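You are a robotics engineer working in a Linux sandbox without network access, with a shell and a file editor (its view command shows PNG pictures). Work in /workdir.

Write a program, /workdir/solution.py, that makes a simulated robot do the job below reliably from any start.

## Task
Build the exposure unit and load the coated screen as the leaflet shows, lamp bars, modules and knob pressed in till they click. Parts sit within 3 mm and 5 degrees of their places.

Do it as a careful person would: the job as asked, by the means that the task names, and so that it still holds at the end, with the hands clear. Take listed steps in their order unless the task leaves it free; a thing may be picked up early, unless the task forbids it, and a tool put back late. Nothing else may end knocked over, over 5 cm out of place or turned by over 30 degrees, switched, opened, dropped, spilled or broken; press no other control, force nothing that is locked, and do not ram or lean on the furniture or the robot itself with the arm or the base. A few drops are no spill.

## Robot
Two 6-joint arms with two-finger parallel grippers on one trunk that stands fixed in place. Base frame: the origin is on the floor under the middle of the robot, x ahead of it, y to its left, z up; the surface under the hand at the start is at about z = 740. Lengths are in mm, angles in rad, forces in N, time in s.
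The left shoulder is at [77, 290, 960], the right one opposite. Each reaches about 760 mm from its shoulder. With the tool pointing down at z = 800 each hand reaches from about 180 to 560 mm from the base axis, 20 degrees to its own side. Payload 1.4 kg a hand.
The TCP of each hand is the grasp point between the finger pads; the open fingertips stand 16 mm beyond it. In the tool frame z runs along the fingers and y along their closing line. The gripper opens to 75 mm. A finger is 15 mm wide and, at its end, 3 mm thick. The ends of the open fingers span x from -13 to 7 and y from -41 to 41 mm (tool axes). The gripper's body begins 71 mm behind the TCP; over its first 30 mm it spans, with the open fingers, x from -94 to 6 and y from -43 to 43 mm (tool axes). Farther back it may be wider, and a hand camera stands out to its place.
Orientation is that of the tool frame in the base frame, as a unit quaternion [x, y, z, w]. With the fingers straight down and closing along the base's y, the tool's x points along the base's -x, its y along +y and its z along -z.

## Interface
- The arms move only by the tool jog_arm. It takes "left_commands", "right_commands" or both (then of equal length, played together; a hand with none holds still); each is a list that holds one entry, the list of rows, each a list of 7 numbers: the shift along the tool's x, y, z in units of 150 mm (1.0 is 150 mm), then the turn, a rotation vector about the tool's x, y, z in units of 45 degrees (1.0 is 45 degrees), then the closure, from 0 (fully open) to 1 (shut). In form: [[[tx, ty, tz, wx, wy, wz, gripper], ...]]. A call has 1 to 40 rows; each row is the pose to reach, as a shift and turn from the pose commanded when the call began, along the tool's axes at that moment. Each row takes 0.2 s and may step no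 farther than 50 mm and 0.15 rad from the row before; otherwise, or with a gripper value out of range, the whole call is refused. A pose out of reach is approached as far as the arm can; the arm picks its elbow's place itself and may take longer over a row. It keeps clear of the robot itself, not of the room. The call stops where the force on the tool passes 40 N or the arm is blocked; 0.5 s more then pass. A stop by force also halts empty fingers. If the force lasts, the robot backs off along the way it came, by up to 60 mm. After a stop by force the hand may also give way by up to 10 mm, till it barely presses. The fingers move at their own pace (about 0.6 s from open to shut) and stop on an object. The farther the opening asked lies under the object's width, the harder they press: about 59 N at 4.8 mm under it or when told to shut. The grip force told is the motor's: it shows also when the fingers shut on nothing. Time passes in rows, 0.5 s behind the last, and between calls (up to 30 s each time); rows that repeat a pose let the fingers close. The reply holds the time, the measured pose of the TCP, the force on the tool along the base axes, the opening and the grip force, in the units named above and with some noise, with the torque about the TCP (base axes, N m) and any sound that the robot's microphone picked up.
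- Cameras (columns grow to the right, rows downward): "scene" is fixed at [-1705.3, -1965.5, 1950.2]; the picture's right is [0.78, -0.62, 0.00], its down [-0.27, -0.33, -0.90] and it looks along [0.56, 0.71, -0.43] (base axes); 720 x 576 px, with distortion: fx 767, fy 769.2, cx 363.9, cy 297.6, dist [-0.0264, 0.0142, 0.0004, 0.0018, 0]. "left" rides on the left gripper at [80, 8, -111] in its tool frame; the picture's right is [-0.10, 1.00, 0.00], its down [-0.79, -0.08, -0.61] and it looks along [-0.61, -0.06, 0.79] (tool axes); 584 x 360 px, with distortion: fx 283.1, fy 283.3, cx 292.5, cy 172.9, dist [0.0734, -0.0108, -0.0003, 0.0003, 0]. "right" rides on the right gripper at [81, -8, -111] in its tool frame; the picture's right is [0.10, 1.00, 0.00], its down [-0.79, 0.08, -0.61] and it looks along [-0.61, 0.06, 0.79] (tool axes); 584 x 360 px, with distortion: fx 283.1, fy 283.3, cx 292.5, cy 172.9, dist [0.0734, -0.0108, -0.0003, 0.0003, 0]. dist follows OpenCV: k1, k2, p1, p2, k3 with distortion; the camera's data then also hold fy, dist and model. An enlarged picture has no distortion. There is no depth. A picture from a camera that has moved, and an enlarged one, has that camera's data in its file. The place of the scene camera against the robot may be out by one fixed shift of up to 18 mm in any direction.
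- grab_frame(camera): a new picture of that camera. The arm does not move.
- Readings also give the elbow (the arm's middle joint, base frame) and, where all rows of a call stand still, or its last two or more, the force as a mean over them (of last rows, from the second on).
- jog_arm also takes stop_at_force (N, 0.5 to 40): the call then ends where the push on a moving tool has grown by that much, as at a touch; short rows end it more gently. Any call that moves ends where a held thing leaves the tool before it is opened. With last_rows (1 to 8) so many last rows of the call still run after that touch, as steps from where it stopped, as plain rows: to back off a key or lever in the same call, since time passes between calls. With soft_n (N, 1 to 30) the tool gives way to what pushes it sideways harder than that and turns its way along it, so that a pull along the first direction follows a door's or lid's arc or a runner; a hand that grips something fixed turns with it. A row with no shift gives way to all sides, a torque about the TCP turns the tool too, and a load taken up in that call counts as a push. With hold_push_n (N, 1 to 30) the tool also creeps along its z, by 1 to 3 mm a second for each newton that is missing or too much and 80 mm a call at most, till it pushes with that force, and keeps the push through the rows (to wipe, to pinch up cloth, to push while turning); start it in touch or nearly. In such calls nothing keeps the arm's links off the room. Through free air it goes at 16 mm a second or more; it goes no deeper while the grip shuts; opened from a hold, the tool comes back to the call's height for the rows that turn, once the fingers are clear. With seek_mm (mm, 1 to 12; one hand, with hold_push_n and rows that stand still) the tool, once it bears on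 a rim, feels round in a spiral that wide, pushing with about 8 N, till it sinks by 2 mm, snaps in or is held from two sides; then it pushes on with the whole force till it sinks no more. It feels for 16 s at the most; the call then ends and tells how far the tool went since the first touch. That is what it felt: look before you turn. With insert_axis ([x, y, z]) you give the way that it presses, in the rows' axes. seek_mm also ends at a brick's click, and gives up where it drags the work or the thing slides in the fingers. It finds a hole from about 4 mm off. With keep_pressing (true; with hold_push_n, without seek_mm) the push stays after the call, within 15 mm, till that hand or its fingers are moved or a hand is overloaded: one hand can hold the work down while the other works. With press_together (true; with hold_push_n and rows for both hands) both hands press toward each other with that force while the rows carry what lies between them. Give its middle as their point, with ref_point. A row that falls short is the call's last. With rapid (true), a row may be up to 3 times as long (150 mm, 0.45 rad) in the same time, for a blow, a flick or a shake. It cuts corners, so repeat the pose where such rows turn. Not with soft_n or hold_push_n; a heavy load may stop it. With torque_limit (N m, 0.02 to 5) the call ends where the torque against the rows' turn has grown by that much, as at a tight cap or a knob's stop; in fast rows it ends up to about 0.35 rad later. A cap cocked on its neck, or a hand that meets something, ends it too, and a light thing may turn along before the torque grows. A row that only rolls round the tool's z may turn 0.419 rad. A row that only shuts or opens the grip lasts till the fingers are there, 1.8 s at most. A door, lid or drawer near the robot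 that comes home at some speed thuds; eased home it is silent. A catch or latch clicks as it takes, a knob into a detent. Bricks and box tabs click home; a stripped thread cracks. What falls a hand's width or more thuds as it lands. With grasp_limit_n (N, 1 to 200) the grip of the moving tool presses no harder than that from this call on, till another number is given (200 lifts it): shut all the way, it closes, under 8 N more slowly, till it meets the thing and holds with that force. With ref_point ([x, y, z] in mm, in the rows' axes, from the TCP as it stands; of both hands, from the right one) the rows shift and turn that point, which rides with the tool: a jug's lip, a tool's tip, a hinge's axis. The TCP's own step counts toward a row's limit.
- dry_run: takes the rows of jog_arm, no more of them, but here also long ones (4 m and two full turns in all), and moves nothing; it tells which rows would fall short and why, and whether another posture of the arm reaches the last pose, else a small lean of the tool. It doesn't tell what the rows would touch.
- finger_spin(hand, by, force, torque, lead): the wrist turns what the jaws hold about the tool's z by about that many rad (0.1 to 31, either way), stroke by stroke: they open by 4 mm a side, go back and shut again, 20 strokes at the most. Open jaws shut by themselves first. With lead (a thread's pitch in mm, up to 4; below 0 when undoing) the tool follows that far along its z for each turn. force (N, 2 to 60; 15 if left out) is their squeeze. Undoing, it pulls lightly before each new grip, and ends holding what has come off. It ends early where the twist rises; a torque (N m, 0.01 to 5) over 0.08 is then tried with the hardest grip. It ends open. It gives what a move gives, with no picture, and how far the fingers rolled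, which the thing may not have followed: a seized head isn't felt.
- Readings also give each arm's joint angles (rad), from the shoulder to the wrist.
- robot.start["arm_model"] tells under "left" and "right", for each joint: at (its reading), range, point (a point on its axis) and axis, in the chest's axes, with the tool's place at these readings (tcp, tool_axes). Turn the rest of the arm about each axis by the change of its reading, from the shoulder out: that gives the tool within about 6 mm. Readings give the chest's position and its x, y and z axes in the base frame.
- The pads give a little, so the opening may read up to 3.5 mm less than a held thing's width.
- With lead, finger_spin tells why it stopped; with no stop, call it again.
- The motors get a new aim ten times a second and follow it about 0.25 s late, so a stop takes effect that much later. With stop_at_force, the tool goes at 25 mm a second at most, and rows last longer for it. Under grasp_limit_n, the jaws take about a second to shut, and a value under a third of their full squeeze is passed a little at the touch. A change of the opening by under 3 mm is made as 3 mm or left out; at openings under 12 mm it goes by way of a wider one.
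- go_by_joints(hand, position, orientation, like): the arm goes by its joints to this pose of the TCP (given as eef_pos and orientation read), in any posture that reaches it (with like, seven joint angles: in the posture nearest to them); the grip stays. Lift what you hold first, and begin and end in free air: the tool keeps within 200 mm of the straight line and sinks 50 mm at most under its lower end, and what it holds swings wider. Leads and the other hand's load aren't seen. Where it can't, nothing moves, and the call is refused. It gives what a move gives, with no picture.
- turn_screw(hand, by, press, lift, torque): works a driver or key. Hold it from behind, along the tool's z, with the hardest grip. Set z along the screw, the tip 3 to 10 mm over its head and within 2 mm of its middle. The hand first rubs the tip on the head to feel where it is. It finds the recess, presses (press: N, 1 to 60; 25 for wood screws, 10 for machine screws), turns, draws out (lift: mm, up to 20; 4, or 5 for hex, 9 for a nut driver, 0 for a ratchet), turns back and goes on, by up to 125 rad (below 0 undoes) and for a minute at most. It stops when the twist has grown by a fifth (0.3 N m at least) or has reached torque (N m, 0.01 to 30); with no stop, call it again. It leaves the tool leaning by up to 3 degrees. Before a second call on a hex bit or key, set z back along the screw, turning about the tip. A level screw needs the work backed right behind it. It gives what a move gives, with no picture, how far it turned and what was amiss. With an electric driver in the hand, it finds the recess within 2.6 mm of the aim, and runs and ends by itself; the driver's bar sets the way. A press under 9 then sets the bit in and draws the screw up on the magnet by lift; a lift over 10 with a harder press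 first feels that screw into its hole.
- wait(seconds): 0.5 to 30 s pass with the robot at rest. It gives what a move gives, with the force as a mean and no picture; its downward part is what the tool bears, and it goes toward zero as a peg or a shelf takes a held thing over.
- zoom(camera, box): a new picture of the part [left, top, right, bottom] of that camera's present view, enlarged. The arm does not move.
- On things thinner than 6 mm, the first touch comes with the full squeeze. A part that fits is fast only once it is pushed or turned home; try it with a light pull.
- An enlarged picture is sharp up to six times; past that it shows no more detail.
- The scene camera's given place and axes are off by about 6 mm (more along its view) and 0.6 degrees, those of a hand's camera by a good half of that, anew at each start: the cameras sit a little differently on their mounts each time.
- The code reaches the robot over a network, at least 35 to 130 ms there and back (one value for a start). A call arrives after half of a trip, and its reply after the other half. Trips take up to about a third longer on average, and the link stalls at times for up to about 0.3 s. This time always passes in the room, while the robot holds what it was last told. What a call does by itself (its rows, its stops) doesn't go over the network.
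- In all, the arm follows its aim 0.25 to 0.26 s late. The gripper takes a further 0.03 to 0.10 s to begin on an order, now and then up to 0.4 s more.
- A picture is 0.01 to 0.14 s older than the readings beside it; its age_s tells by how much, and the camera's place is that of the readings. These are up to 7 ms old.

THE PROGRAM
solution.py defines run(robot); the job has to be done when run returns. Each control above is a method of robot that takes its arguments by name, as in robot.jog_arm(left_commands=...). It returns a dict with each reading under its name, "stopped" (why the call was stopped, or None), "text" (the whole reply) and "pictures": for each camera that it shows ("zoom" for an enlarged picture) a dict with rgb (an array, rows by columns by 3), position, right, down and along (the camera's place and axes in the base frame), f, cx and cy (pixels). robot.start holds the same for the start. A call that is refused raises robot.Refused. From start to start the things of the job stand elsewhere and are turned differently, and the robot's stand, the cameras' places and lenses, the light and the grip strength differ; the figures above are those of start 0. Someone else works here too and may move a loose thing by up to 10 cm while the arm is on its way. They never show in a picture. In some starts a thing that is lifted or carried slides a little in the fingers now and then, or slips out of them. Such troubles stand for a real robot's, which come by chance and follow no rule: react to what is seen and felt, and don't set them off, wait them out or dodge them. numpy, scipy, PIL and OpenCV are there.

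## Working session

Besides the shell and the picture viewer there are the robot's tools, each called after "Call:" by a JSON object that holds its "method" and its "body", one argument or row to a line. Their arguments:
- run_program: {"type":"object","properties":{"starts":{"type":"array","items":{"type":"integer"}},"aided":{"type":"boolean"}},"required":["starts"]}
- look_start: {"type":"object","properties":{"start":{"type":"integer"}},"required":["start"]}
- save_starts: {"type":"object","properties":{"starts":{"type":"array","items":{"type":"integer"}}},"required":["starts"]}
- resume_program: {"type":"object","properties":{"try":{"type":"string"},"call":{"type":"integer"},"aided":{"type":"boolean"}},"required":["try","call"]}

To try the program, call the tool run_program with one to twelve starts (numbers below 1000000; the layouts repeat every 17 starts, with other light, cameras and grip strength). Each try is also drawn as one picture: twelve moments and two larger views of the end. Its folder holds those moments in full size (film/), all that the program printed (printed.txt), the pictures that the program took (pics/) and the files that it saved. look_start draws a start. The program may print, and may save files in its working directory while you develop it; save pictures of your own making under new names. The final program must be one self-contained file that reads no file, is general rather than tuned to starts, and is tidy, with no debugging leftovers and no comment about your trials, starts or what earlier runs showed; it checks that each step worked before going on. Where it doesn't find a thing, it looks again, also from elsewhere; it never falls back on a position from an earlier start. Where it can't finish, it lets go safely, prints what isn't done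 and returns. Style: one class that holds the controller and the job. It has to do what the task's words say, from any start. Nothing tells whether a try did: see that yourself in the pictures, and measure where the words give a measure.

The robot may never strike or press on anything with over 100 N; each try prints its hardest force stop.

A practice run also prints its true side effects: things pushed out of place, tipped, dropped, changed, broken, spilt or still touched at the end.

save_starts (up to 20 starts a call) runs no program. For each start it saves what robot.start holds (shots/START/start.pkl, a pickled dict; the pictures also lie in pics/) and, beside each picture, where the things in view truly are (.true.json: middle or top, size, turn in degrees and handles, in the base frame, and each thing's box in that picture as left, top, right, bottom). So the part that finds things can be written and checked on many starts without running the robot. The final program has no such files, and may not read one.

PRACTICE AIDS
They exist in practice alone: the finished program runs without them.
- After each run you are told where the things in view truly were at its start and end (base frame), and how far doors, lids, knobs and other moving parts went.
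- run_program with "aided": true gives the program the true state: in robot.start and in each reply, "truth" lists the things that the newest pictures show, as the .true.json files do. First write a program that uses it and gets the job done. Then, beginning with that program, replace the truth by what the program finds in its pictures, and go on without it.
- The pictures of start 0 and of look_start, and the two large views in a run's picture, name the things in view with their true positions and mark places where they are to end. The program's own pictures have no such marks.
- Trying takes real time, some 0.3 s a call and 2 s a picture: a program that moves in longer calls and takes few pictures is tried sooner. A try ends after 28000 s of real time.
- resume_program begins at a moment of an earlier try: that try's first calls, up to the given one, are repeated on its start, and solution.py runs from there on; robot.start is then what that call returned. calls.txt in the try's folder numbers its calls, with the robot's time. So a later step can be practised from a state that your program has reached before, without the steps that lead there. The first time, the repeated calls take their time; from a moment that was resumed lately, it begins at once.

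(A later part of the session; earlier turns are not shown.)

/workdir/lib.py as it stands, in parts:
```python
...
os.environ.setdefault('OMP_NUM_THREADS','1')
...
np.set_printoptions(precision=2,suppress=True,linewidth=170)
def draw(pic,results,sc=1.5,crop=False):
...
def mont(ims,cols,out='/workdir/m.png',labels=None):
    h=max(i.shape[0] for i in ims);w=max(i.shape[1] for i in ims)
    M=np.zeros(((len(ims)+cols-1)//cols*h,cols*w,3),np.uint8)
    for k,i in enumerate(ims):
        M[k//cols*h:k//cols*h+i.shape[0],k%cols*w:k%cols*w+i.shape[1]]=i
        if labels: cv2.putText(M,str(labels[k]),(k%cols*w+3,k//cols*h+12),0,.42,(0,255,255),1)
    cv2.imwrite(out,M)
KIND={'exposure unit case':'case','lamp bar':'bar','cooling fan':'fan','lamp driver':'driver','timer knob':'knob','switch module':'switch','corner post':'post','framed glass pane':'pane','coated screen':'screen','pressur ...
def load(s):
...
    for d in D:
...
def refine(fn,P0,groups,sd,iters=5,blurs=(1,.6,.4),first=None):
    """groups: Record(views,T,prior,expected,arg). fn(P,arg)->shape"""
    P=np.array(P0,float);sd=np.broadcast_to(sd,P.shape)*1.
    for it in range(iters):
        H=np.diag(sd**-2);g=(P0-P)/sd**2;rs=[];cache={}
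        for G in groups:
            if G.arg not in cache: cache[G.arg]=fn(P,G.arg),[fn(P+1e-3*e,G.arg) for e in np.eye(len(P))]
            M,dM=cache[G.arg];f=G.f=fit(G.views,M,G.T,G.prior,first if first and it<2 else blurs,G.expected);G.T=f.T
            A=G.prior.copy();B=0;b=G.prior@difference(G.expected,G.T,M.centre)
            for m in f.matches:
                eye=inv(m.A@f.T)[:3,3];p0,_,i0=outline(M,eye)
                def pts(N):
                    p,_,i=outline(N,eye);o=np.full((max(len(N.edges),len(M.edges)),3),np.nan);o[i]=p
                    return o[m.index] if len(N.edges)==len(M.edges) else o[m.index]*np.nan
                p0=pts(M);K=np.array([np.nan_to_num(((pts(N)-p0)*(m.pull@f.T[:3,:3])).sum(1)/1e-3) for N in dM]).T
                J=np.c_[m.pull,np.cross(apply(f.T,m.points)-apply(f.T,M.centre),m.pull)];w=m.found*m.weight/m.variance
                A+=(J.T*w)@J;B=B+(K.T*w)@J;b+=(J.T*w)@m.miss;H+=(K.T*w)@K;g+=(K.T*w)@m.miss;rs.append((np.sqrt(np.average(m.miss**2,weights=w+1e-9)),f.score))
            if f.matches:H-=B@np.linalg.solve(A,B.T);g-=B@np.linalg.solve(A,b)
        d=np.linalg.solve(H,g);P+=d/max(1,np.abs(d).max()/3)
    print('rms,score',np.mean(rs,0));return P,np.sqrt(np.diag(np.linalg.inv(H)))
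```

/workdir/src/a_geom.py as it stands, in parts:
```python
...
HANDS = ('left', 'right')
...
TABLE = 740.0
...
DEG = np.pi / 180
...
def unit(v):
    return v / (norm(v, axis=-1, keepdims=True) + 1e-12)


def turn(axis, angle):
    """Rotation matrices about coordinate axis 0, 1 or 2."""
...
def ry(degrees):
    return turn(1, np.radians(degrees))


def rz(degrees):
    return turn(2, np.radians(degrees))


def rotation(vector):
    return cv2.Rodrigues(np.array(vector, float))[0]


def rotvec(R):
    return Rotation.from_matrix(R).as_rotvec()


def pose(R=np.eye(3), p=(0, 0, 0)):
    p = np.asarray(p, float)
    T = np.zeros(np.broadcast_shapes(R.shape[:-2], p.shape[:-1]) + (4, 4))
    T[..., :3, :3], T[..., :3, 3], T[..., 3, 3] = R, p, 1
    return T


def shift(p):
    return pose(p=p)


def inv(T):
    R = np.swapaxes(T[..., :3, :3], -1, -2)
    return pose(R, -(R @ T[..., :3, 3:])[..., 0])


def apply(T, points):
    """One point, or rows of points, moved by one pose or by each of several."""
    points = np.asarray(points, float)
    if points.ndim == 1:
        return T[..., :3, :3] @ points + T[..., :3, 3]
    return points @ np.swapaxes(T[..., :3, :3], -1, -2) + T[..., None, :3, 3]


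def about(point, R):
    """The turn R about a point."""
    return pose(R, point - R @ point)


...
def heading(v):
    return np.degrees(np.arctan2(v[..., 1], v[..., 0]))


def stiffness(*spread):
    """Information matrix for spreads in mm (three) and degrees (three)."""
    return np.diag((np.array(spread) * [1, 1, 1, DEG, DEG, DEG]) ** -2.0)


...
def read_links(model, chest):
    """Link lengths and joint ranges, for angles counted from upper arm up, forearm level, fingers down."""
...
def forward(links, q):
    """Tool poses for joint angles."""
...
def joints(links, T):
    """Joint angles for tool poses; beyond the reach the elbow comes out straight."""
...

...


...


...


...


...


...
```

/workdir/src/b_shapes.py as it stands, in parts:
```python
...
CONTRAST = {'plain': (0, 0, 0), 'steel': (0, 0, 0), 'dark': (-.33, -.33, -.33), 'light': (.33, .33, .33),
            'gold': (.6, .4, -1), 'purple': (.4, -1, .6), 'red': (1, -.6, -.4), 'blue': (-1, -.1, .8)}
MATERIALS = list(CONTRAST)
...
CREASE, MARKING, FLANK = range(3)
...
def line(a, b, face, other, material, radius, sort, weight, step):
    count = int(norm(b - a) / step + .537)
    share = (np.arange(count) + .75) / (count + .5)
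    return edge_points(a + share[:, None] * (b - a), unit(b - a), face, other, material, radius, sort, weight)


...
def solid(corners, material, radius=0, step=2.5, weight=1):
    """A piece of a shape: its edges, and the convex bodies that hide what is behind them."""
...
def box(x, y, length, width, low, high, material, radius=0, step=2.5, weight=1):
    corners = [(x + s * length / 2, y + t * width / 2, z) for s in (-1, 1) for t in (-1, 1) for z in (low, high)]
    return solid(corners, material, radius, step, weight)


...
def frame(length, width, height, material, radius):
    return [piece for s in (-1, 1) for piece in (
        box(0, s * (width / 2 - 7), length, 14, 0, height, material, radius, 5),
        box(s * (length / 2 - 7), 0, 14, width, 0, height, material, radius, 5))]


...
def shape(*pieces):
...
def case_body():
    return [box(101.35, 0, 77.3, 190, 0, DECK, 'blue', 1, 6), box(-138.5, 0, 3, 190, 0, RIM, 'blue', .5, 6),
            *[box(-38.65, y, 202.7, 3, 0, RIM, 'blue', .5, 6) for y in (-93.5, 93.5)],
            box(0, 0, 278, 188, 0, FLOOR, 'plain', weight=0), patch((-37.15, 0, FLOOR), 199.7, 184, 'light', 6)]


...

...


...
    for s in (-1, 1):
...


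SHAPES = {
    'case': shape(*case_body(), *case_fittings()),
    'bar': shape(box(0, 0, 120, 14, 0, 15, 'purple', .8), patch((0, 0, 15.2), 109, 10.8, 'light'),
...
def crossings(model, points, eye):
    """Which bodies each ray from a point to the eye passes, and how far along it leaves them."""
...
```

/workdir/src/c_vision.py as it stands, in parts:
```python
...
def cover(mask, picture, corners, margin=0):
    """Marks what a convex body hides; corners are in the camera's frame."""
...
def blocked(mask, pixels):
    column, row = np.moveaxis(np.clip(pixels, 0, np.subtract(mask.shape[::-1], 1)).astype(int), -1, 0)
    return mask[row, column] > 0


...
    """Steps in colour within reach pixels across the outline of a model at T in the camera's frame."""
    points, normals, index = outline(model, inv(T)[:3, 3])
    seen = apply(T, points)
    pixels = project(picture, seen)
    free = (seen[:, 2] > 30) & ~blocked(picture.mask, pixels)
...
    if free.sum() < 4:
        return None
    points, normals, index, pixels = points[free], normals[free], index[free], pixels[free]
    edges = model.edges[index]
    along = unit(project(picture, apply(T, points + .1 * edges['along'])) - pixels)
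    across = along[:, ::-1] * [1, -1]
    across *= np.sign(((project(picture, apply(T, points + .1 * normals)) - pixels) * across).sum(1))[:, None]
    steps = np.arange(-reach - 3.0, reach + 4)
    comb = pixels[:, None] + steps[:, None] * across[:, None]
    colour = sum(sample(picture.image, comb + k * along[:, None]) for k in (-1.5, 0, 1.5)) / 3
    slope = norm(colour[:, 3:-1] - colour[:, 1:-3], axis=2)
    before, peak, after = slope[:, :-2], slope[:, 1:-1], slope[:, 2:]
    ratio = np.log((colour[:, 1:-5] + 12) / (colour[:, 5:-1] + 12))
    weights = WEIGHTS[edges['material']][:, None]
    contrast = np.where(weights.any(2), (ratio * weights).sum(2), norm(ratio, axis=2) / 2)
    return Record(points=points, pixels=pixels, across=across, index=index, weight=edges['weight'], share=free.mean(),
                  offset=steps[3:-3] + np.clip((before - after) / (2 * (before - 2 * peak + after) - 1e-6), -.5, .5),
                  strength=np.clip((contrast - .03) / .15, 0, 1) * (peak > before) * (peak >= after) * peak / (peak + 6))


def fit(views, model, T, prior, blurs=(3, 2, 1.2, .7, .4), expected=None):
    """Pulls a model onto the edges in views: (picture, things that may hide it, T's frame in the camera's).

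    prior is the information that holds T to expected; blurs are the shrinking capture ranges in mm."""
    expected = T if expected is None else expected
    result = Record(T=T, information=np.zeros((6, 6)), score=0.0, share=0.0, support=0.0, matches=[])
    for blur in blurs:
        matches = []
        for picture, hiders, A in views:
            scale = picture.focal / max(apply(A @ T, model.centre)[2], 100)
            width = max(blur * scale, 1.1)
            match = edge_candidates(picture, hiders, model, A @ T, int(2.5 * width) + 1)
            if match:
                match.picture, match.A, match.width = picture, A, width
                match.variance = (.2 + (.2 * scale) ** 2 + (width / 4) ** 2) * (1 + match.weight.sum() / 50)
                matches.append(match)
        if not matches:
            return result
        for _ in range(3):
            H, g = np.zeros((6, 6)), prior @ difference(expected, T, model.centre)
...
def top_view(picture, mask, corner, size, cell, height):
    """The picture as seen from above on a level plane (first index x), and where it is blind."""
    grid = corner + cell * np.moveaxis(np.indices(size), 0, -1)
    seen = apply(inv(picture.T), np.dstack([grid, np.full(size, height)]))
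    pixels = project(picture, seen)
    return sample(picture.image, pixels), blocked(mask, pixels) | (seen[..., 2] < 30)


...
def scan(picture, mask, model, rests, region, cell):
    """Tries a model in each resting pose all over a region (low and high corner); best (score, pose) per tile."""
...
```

View /workdir/m.png

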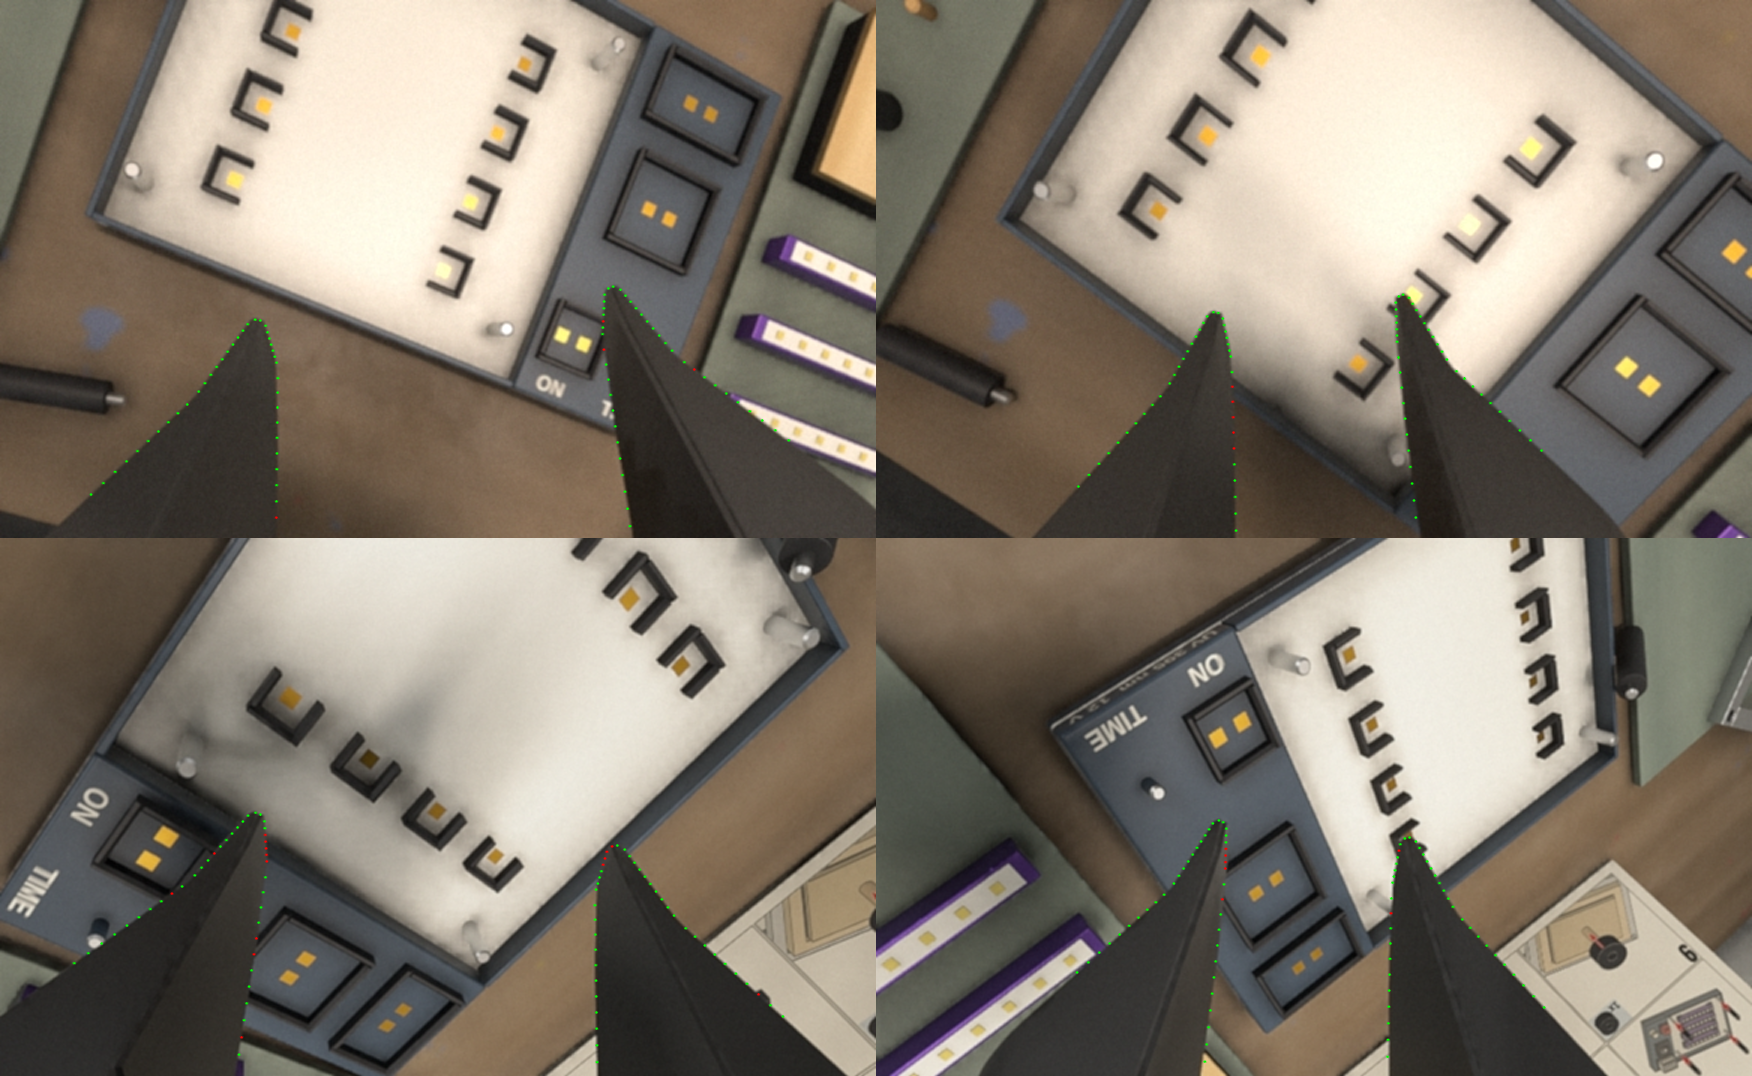

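```bash
cd /workdir && python3 - <<'E'
import re
p='src/a_geom.py';s=open(p).read()
s+='''# What parts an arm from its readings: base shift and tilt, joint offsets, wrist sag, camera shift and turn.
ERROR_MEAN = np.array([0, 0, 0, 0, -.8, 0, 0, .35, 0, .5, 0, 0, .55, .7, .4, 0, 0, 0, 0, 0, 0])
ERROR_SPREAD = np.array([9, 5, 2, .25, .3, .1, .6, .5, .4, 2.2, 1.8, 1.8, .15, .25, .5, 2.5, 2.5, 5, .3, .3, .3])


def offset_pose(six):
    return pose(rotation(six[3:] * DEG), six[:3])


def joint_errors(error, q):
    """True joint angles less the read ones; the wrist yields to the hand's weight."""
    level = turn(1, q[..., 1:4].sum(-1))
    hand = level @ turn(0, q[..., 4]) @ turn(2, q[..., 5])
    torque = np.cross(hand @ [-.14, 0, -.56] - level @ [0, 0, .74], -Z)
    sag = np.stack([torque[..., 1], (torque * level[..., 0]).sum(-1), (torque * hand[..., 2]).sum(-1)], axis=-1)
    return (error[6:12] + np.concatenate([0 * sag, sag * error[12:15]], axis=-1)) * DEG


def camera_pose(arm, q, error):
    true = forward(arm.links, q + joint_errors(error, q))
    return offset_pose(error[:6]) @ true @ arm.mount @ offset_pose(error[15:])


def tool_pose(arm, q):
    """Where the fingers truly are at these readings."""
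    return camera_pose(arm, q, arm.error) @ inv(arm.eye)


def readings_for(arm, T):
    """The joint readings at which the fingers truly are at T."""
    error = arm.error
    q = joints(arm.links, inv(offset_pose(error[:6])) @ T @ (arm.eye @ inv(arm.mount @ offset_pose(error[15:]))))
    return q - joint_errors(error, q - error[6:12] * DEG)


'''
open(p,'w').write(s)
p='src/b_shapes.py';s=open(p).read()
s=s.replace('''SHAPES = {
''','''# A finger in the tool's frame, y from its pad: the line that the camera sees, and two convex halves.
FINGER_LINE = np.array([[-32, 0, -22], [-6.3, 0, 14.9], [6, 0, 15.5], [7.7, 2.1, 14], [8, 6.8, -13.4], [8.8, 17, -40]])
FINGER_HALVES = (np.array([*FINGER_LINE[1:5], [8, 0, -13.4], [-26, 0, -13.4]]),
                 np.array([[8, 0, -13.4], [8, 6.8, -13.4], [-26, 0, -13.4], [-62, 0, -55], [9, 24, -52],
                           [10, 0, -71], [10, 27, -71], [-90, 0, -71]]))


def open_fingers():
    face = unit(np.array([.6, 0, -.8]))
    pieces = [box(0, 0, 1, 1, 16, 17, 'plain', weight=0)]
    for s in (-1, 1):
        corners = (FINGER_LINE + 37.5 * Y) * [1, s, 1]
        pieces += [(line(a, b, face, s * unit(np.cross(face, b - a)), 'dark', 0, MARKING, 1, norm(b - a) / count), [])
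                   for a, b, count in zip(corners, corners[1:], (12, 7, 2, 10, 10))]
    return shape(*pieces)


SHAPES = {
''')
open(p,'w').write(s)
p='src/c_vision.py';s=open(p).read()
s=s.replace('''def edge_candidates(picture, mask, model, T, reach):''','''def edge_candidates(picture, hiders, model, T, reach):''')
s=s.replace('''~blocked(mask, pixels)
    if free''','''~blocked(picture.mask, pixels)
    for other, from_camera in hiders:
        passed, leave = crossings(other, apply(from_camera, seen[free]), from_camera[:3, 3])
        free[free] = ~(passed & (leave > .01)).any(1)
    if free''')
s=s.replace('''(picture, mask, pose of T's frame in the camera)''','''(picture, things that may hide it, T's frame in the camera's)''')
s=s.replace('for picture, mask, A in views','for picture, hiders, A in views').replace('edge_candidates(picture, mask, model, A','edge_candidates(picture, hiders, model, A')
open(p,'w').write(s)
E
cat > src/d_core.py <<'E'
class Setback(Exception):
    """A step did not work as meant."""


class ExposureUnitBuilder:
    """Controller and job."""

    def __init__(self, robot):
        self.robot = robot
        self.arms = {}
        start = robot.start
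        for hand in HANDS:
            tool = self.read_tool(start, hand)
            mount = inv(tool) @ self.read_camera(start['pictures'][hand])
            self.arms[hand] = Record(
                name=hand, links=read_links(start['arm_model'][hand], start['chest position']), mount=mount,
                eye=mount, error=ERROR_MEAN.copy(), calibrated=False, command=tool,
                opening=start[hand + '_width'], held=None, grasp=None)
        self.case = None
        self.things = []
        self.ground = None
        self.take_readings(start)

    # ------------------------------------------------------------ readings and pictures

    @staticmethod
    def read_tool(reply, hand):
        return pose(Rotation.from_quat(reply[hand + '_orientation']).as_matrix(), reply[hand + '_eef_pos'])

    @staticmethod
    def read_camera(data):
        axes = np.array([data['right'], data['down'], data['along']]).T
        return pose(Rotation.from_matrix(axes).as_matrix(), data['position'])

    def take_readings(self, reply):
        for hand, arm in self.arms.items():
            arm.q = joints(arm.links, self.read_tool(reply, hand))
            arm.width, arm.force = reply[hand + '_width'], np.array(reply[hand + '_ft_force'])

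    def develop(self, arm, data):
        """A picture with its camera's true pose and a mask over the hand."""
        rgb = np.asarray(data['rgb'])
        picture = Record(arm=arm, rgb=rgb, image=cv2.GaussianBlur(rgb.astype(np.float32), (0, 0), .8),
                         focal=data['f'], centre=np.array([data['cx'], data['cy']]) - .5, width=arm.width,
                         q=joints(arm.links, self.read_camera(data) @ inv(arm.mount)))
        return self.register(picture)

    @staticmethod
    def register(picture):
        arm = picture.arm
        picture.T = camera_pose(arm, picture.q, arm.error)
        picture.frame = np.ones(picture.image.shape[:2], np.uint8)
        picture.frame[4:-4, 4:-4] = 0
        picture.frame[max(0, int(picture.centre[1] + .3 * picture.focal)):] = 1
        picture.mask = picture.frame.copy()
        for s in (-1, 1):
            for half in FINGER_HALVES:
                corners = apply(inv(arm.eye), (half + picture.width / 2 * Y) * [1, s, 1])
                cover(picture.mask, picture, corners, 1.3 if arm.calibrated else 7)
        return picture

    # ------------------------------------------------------------ calibration

    @staticmethod
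    def sight_case(picture, guess=None):
        """Fits the case freely to one picture, from a guess or from a search; notes it in the picture."""
        views, loose = [(picture, [], inv(picture.T))], stiffness(30, 30, 30, 6, 6, 10)
        if guess is None:
            rests, region = pose(rz(np.arange(0, 360, 5))), np.array([[250, -250], [720, 450]])
        else:
            rests, region = pose(rz(heading(guess[:3, 0]) + np.arange(-8, 9, 4))), guess[:2, 3] + [[-80], [80]]
        picture.sighting = None
        for _, T in scan(picture, picture.mask, shape(*case_body()), rests, region, 6)[:3]:
            found = fit(views, SHAPES['case'], T, loose, (10, 7, 5, 3, 2, 1.2, .7, .4))
            if found.score > .75 and found.share > .28:
                picture.sighting = Record(T=inv(picture.T) @ found.T, information=found.information)
                return found.T
        return None

    def solve_arms(self, pictures):
        """Finds the errors of both arms that make all sightings agree on one case, flat on the table."""
        groups, centre, count = [], SHAPES['case'].centre, len(ERROR_MEAN)
        noise = np.linalg.inv(stiffness(.6, .6, .4, .07, .07, .12))
        for arm in self.arms.values():
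            own = [picture for picture in pictures if picture.arm is arm and picture.sighting]
            if own:
                spread = np.linalg.inv([picture.sighting.information for picture in own]) + noise
                groups.append((arm, np.array([picture.q for picture in own]),
                               np.array([picture.sighting.T for picture in own]),
                               np.linalg.inv(np.linalg.cholesky(spread))))
                rough = own[-1].T @ own[-1].sighting.T

        def misfit(x):
            case, terms = pose(rz(x[2]), (x[0], x[1], TABLE)), [x[3:]]
            for (arm, q, seen, weight), error in zip(groups, x[3:].reshape(-1, count)):
                T = camera_pose(arm, q, ERROR_MEAN + ERROR_SPREAD * error) @ seen
                off = np.c_[apply(T, centre) - apply(case, centre), rotvec(T[:, :3, :3] @ case[:3, :3].T)]
                off = (weight @ off[..., None])[..., 0]
                terms.append((off / (1 + (off ** 2).sum(1, keepdims=True) / 30) ** .35).ravel())
            return np.concatenate(terms)

        x = least_squares(misfit, np.r_[rough[:2, 3], heading(rough[:3, 0]), np.zeros(count * len(groups))]).x
        for group, error in zip(groups, x[3:].reshape(-1, count)):
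            group[0].error = ERROR_MEAN + ERROR_SPREAD * error
        self.case = Record(kind='case', T=pose(rz(x[2]), (x[0], x[1], TABLE)), seat=None)
        for picture in pictures:
            self.register(picture)

    def solve_eye(self, arm, pictures):
        """Finds the camera's place on the hand from the outline of the open fingers."""
        views = [(Record(**{**vars(picture), 'mask': picture.frame}), [], inv(arm.mount))
                 for picture in pictures if picture.arm is arm and picture.width > 72]
        model, prior = open_fingers(), stiffness(4, 3, 5, .3, .3, .3)
        fits = [fit(views, model, shift(guess), prior, (4, 3, 2, 1, .6, .4), np.eye(4))
                for guess in ((0, 0, 0), (-6, 0, 8), (6, 0, -8), (0, 5, 0), (0, -5, 0))]
        best = max(fits, key=lambda found: found.support)
        if best.score < .6:
            raise Setback(f'the {arm.name} camera does not show its fingers clearly')
        arm.eye, arm.calibrated = inv(best.T) @ arm.mount, True

E
python3 - <<'E'
s=open('/workdir/lib.py').read()
s=s.replace("for f in ('a_geom','b_shapes','c_vision'): exec(compile(open(f'/workdir/src/{f}.py').read(),f'src/{f}.py','exec'))",
"SRC=''.join(open(f).read() for f in sorted(glob.glob('/workdir/src/*.py')));open('/workdir/tmp/all.py','w').write(SRC);exec(compile(SRC,'/workdir/tmp/all.py','exec'))")
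i=s.index('FING=');j=s.index('def refine')
s=s[:i]+'''KIND={'exposure unit case':'case','lamp bar':'bar','cooling fan':'fan','lamp driver':'driver','timer knob':'knob','switch module':'switch','corner post':'post','framed glass pane':'pane','coated screen':'screen','pressure pad':'pad','ring weight':'weight'}
def load(s):
    f=f'/workdir/tmp/cal{s}.pkl'
    st,D=pickle.load(open(f'/workdir/runs/009_start{s}/survey.pkl','rb'));B=ExposureUnitBuilder(Record(start=st));P=[]
    for d in D:
        a=B.arms[d['h']];a.width=d['w'];p=B.develop(a,d['pic']);p.kind=d['kind'];P.append(p)
    truth=list({(t['name'],tuple(t['centre'])):t for d in D+[st] for t in d['truth']}.values())
    if not os.path.exists(f):
        c=[t for t in truth if 'case' in t['name']][0]
        for p in P: B.sight_case(p,pose(rz(c['yaw']),c['centre']))
        for a in B.arms.values(): B.solve_eye(a,P)
        B.solve_arms(P);pickle.dump((B.case,[(a.error,a.eye) for a in B.arms.values()]),open(f,'wb'))
    B.case,E=pickle.load(open(f,'rb'))
    for a,e in zip(B.arms.values(),E): a.error,a.eye=e;a.calibrated=True
    for p in P: B.register(p)
    return B,P,truth
'''+s[j:]
open('/workdir/lib.py','w').write(s)
E
cat > t1.py <<'E'
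from lib import *
ims=[];S=(0,1,5,6,7,9,13,14,15,16)
for s in S:
    t=time.time();B,P,truth=load(s);c=[t for t in truth if 'case' in t['name']][0]
    print(s,'%.1f'%(time.time()-t),B.case.T[:2,3]-c['centre'][:2],heading(B.case.T[:3,0])-c['yaw'])
    V=[]
    for p in P:
        if p.kind=='survey':
            im,bl=top_view(p,p.mask,np.array([180,-620]),(290,580),2.5,745);im[bl]=np.nan;V.append(im)
    M=np.nan_to_num(np.nanmedian(V,0)).astype(np.uint8)
    for x in range(200,900,100):M[(x-180)*2//5,::6]=255
    for y in range(-600,830,100):M[::6,(y+620)*2//5]=255 if y else (255,255,0)
    ims.append(np.ascontiguousarray(M[::-1,::-1,::-1]))
mont(ims,3,labels=S)
E
python3 t1.py 2>&1 | grep -v -i 'warn\|nanmed'
```

```text
0 3.7 [-14.95   6.52] 0.17234598934958
1 3.1 [-16.55   2.12] 0.49308729578878285
5 3.0 [-25.95   8.27] 0.15333619031308388
6 3.4 [ -8.81 -10.23] -0.68477224863976
7 3.2 [-18.46  -5.75] -0.31331976094602965
9 3.2 [-20.48   1.86] -0.0818951804955848
13 3.1 [-21.45  -6.4 ] -0.05159902657259252
14 3.0 [-18.33   7.05] 0.6689397344632795
15 3.2 [-28.94  -2.19] -0.7665235458506316
16 3.1 [-8.93  0.64] 0.6897634744806425
```

View /workdir/m.png

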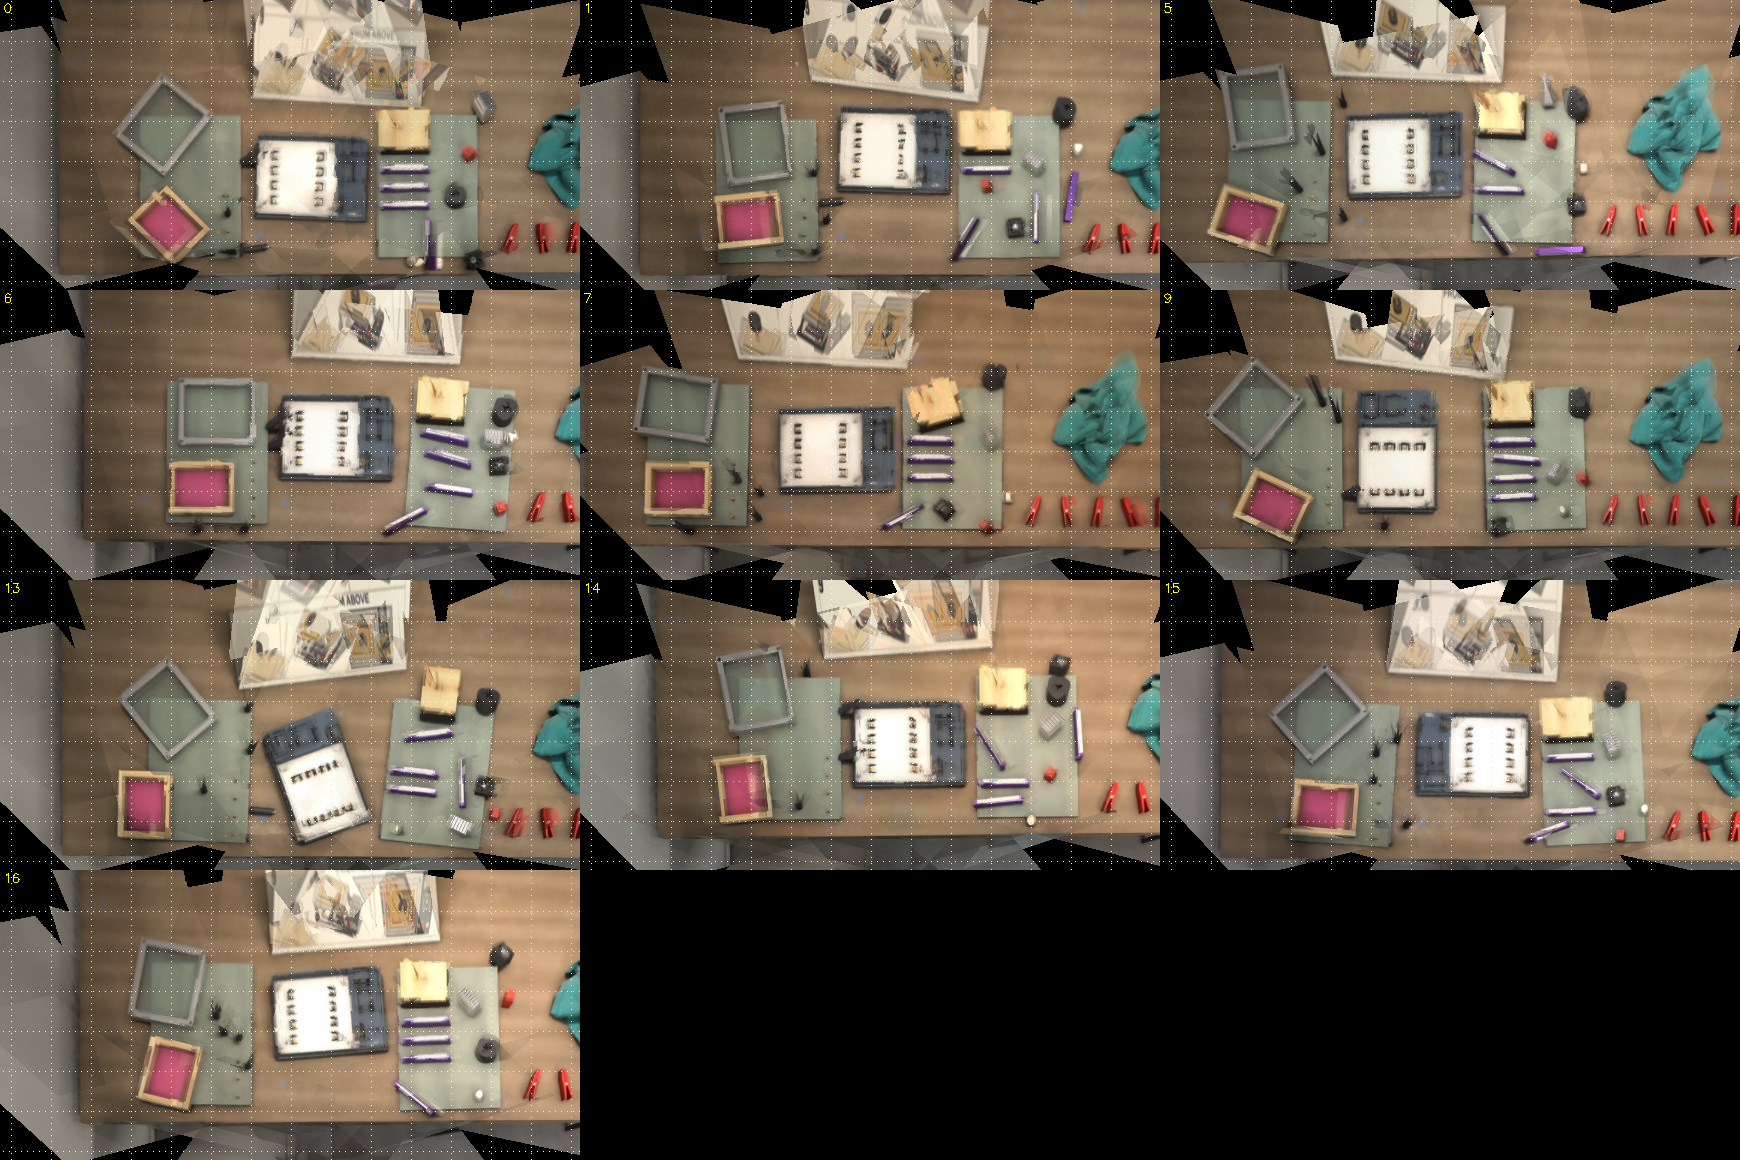

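```bash
cd /workdir && python3 - <<'E'
p='src/a_geom.py';s=open(p).read()
s=s.replace('''def offset_pose(six):
    return pose(rotation(six[3:] * DEG), six[:3])''','''def offset_pose(six, pivot=np.zeros(3)):
    return shift(six[:3]) @ about(pivot, rotation(six[3:] * DEG))''').replace('offset_pose(error[:6])','offset_pose(error[:6], arm.links.base)')
s=s.replace('''    q = joints(arm.links, inv(offset_pose(error[:6], arm.links.base)) @ T @ (arm.eye @ inv(arm.mount @ offset_pose(error[15:]))))''','''    base, camera = offset_pose(error[:6], arm.links.base), arm.mount @ offset_pose(error[15:])
    q = joints(arm.links, inv(base) @ T @ (arm.eye @ inv(camera)))''')
open(p,'w').write(s)
p='src/b_shapes.py';s=open(p).read()
s=s.replace("""'blue': (-1, -.1, .8)}""","""'blue': (-1, -.1, .8),
            'green': (-1, .7, .3)}""")
open(p,'w').write(s)
E
rm tmp/cal*.pkl
cat > t2.py <<'E'
from lib import *
def mat(P,a): return shape(box(0,0,P[a],P[a+1],0,P[4],'green',0,10))
def leaf(P,a):
    R=ry(P[2]);return shape(solid([R@[x,y,z]+[0,0,P[3]] for x in(0,3) for y in(-P[0]/2,P[0]/2) for z in(0,P[1])],'light',0,10))
Pm=np.array([350,250,350,250,9.]);Pl=np.array([420,297,20,3.]);GM=[];GL=[]
for s in (0,1,5,6,7,9,13,14,15,16):
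    B,P,truth=load(s);S=[p for p in P if p.kind=='survey'];c=B.case.T[:3,3];V=[(p,[],inv(p.T)) for p in S]
    for a,sg in((0,1),(2,-1)):
        M=mat(Pm,a);C=[];t=time.time()
        for p in S[a*3:a*3+2]: C+=scan(p,p.mask,M,pose(rz(np.arange(-15,16,3)),[0,0,-6]),np.array([[360,c[1]+sg*290-110],[590,c[1]+sg*290+110]]),5)[:2]
        f=max([fit(V[a*3:a*3+6],M,T,stiffness(30,30,.1,.05,.05,10),(8,4,2)) for _,T in C],key=lambda f:f.support)
        print(s,a,f.T[:3,3],'%.1f score %.2f t %.1f'%(heading(f.T[:3,0]),f.score,time.time()-t),end=' | ');GM.append(Record(views=V[a*3:a*3+6],T=f.T,expected=f.T,prior=stiffness(30,30,.1,.05,.05,10),arg=a))
    M=leaf(Pl,0)
    f=max([fit(V[3:6]+V[9:],M,pose(rz(yaw),[x,c[1],TABLE]),stiffness(50,50,.1,.05,.05,10),(25,12,8,4,2)) for x in(670,710,750) for yaw in(-4,4)],key=lambda f:f.support)
    print(f.T[:3,3],'%.1f %.2f'%(heading(f.T[:3,0]),f.score));GL.append(Record(views=V,T=f.T,expected=f.T,prior=stiffness(30,30,.1,.05,.05,10),arg=0))
print(refine(mat,Pm,GM,5,3,(3,1.5)));print(refine(leaf,Pl,GL,10,6,(8,4,2)))
mont([draw(GL[0].views[k][0],[GL[0].f,GM[0].f,GM[1].f],1) for k in(0,4,5,7,9,10)],3)
E
python3 t2.py
```

```text
0 0 [451.43 349.43 739.84] 0.1 score 0.74 t 0.1 | 0 2 [ 453.5  -242.29  739.97] 0.2 score 0.73 t 0.1 | [667.93  27.87 739.98] -3.2 0.74
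1 0 [436.99 360.43 739.94] 1.1 score 0.79 t 0.1 | 1 2 [ 448.87 -244.42  739.88] 0.2 score 0.73 t 0.1 | [690.51  39.65 740.04] -7.3 0.96
5 0 [489.97 529.02 739.94] -1.2 score 0.75 t 0.1 | 5 2 [489.99 -83.38 739.98] -1.8 score 0.70 t 0.1 | [724.42 182.77 740.02] -2.3 1.00
6 0 [511.04 288.63 739.92] -0.5 score 0.92 t 0.1 | 6 2 [ 495.23 -318.77  739.95] -4.4 score 0.77 t 0.1 | [745.25 -46.29 739.99] -2.7 0.79
7 0 [510.39 535.01 739.98] -1.1 score 0.71 t 0.1 | 7 2 [500.36 -99.74 740.03] -0.4 score 0.78 t 0.1 | [739.82 222.98 740.06] -3.3 0.99
9 0 [494.54 499.47 739.92] 0.3 score 0.73 t 0.1 | 9 2 [ 493.84 -106.69  739.85] 1.2 score 0.73 t 0.1 | [728.63 241.78 740.01] -7.4 0.89
13 0 [447.62 333.1  739.99] -1.9 score 0.71 t 0.1 | 13 2 [ 438.02 -261.34  739.96] -6.3 score 0.81 t 0.1 | [679.09  24.93 740.02] 6.8 0.98
14 0 [494.64 301.22 740.03] 0.8 score 0.71 t 0.1 | 14 2 [ 504.92 -290.63  739.91] 0.6 score 0.72 t 0.1 | [741.76   6.84 739.98] 4.2 0.99
15 0 [438.58 367.04 739.91] -4.1 score 0.74 t 0.1 | 15 2 [ 439.23 -254.    739.89] 2.4 score 0.73 t 0.1 | [682.94  45.34 739.9 ] -3.1 0.98
16 0 [504.73 325.5  739.99] -0.5 score 0.65 t 0.1 | 16 2 [ 494.81 -291.91  739.85] 1.3 score 0.83 t 0.1 | [721.59   0.29 740.01] 4.4 0.78
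rms,score [0.67 0.73]
(array([349.6 , 249.37, 348.27, 249.31,   9.06]), array([0.16, 0.1 , 0.17, 0.08, 0.09]))
rms,score [0.51 0.91]
(array([422.51, 296.91,  26.08,   4.42]), array([ 0.15, 10.  ,  0.3 ,  0.16]))
```

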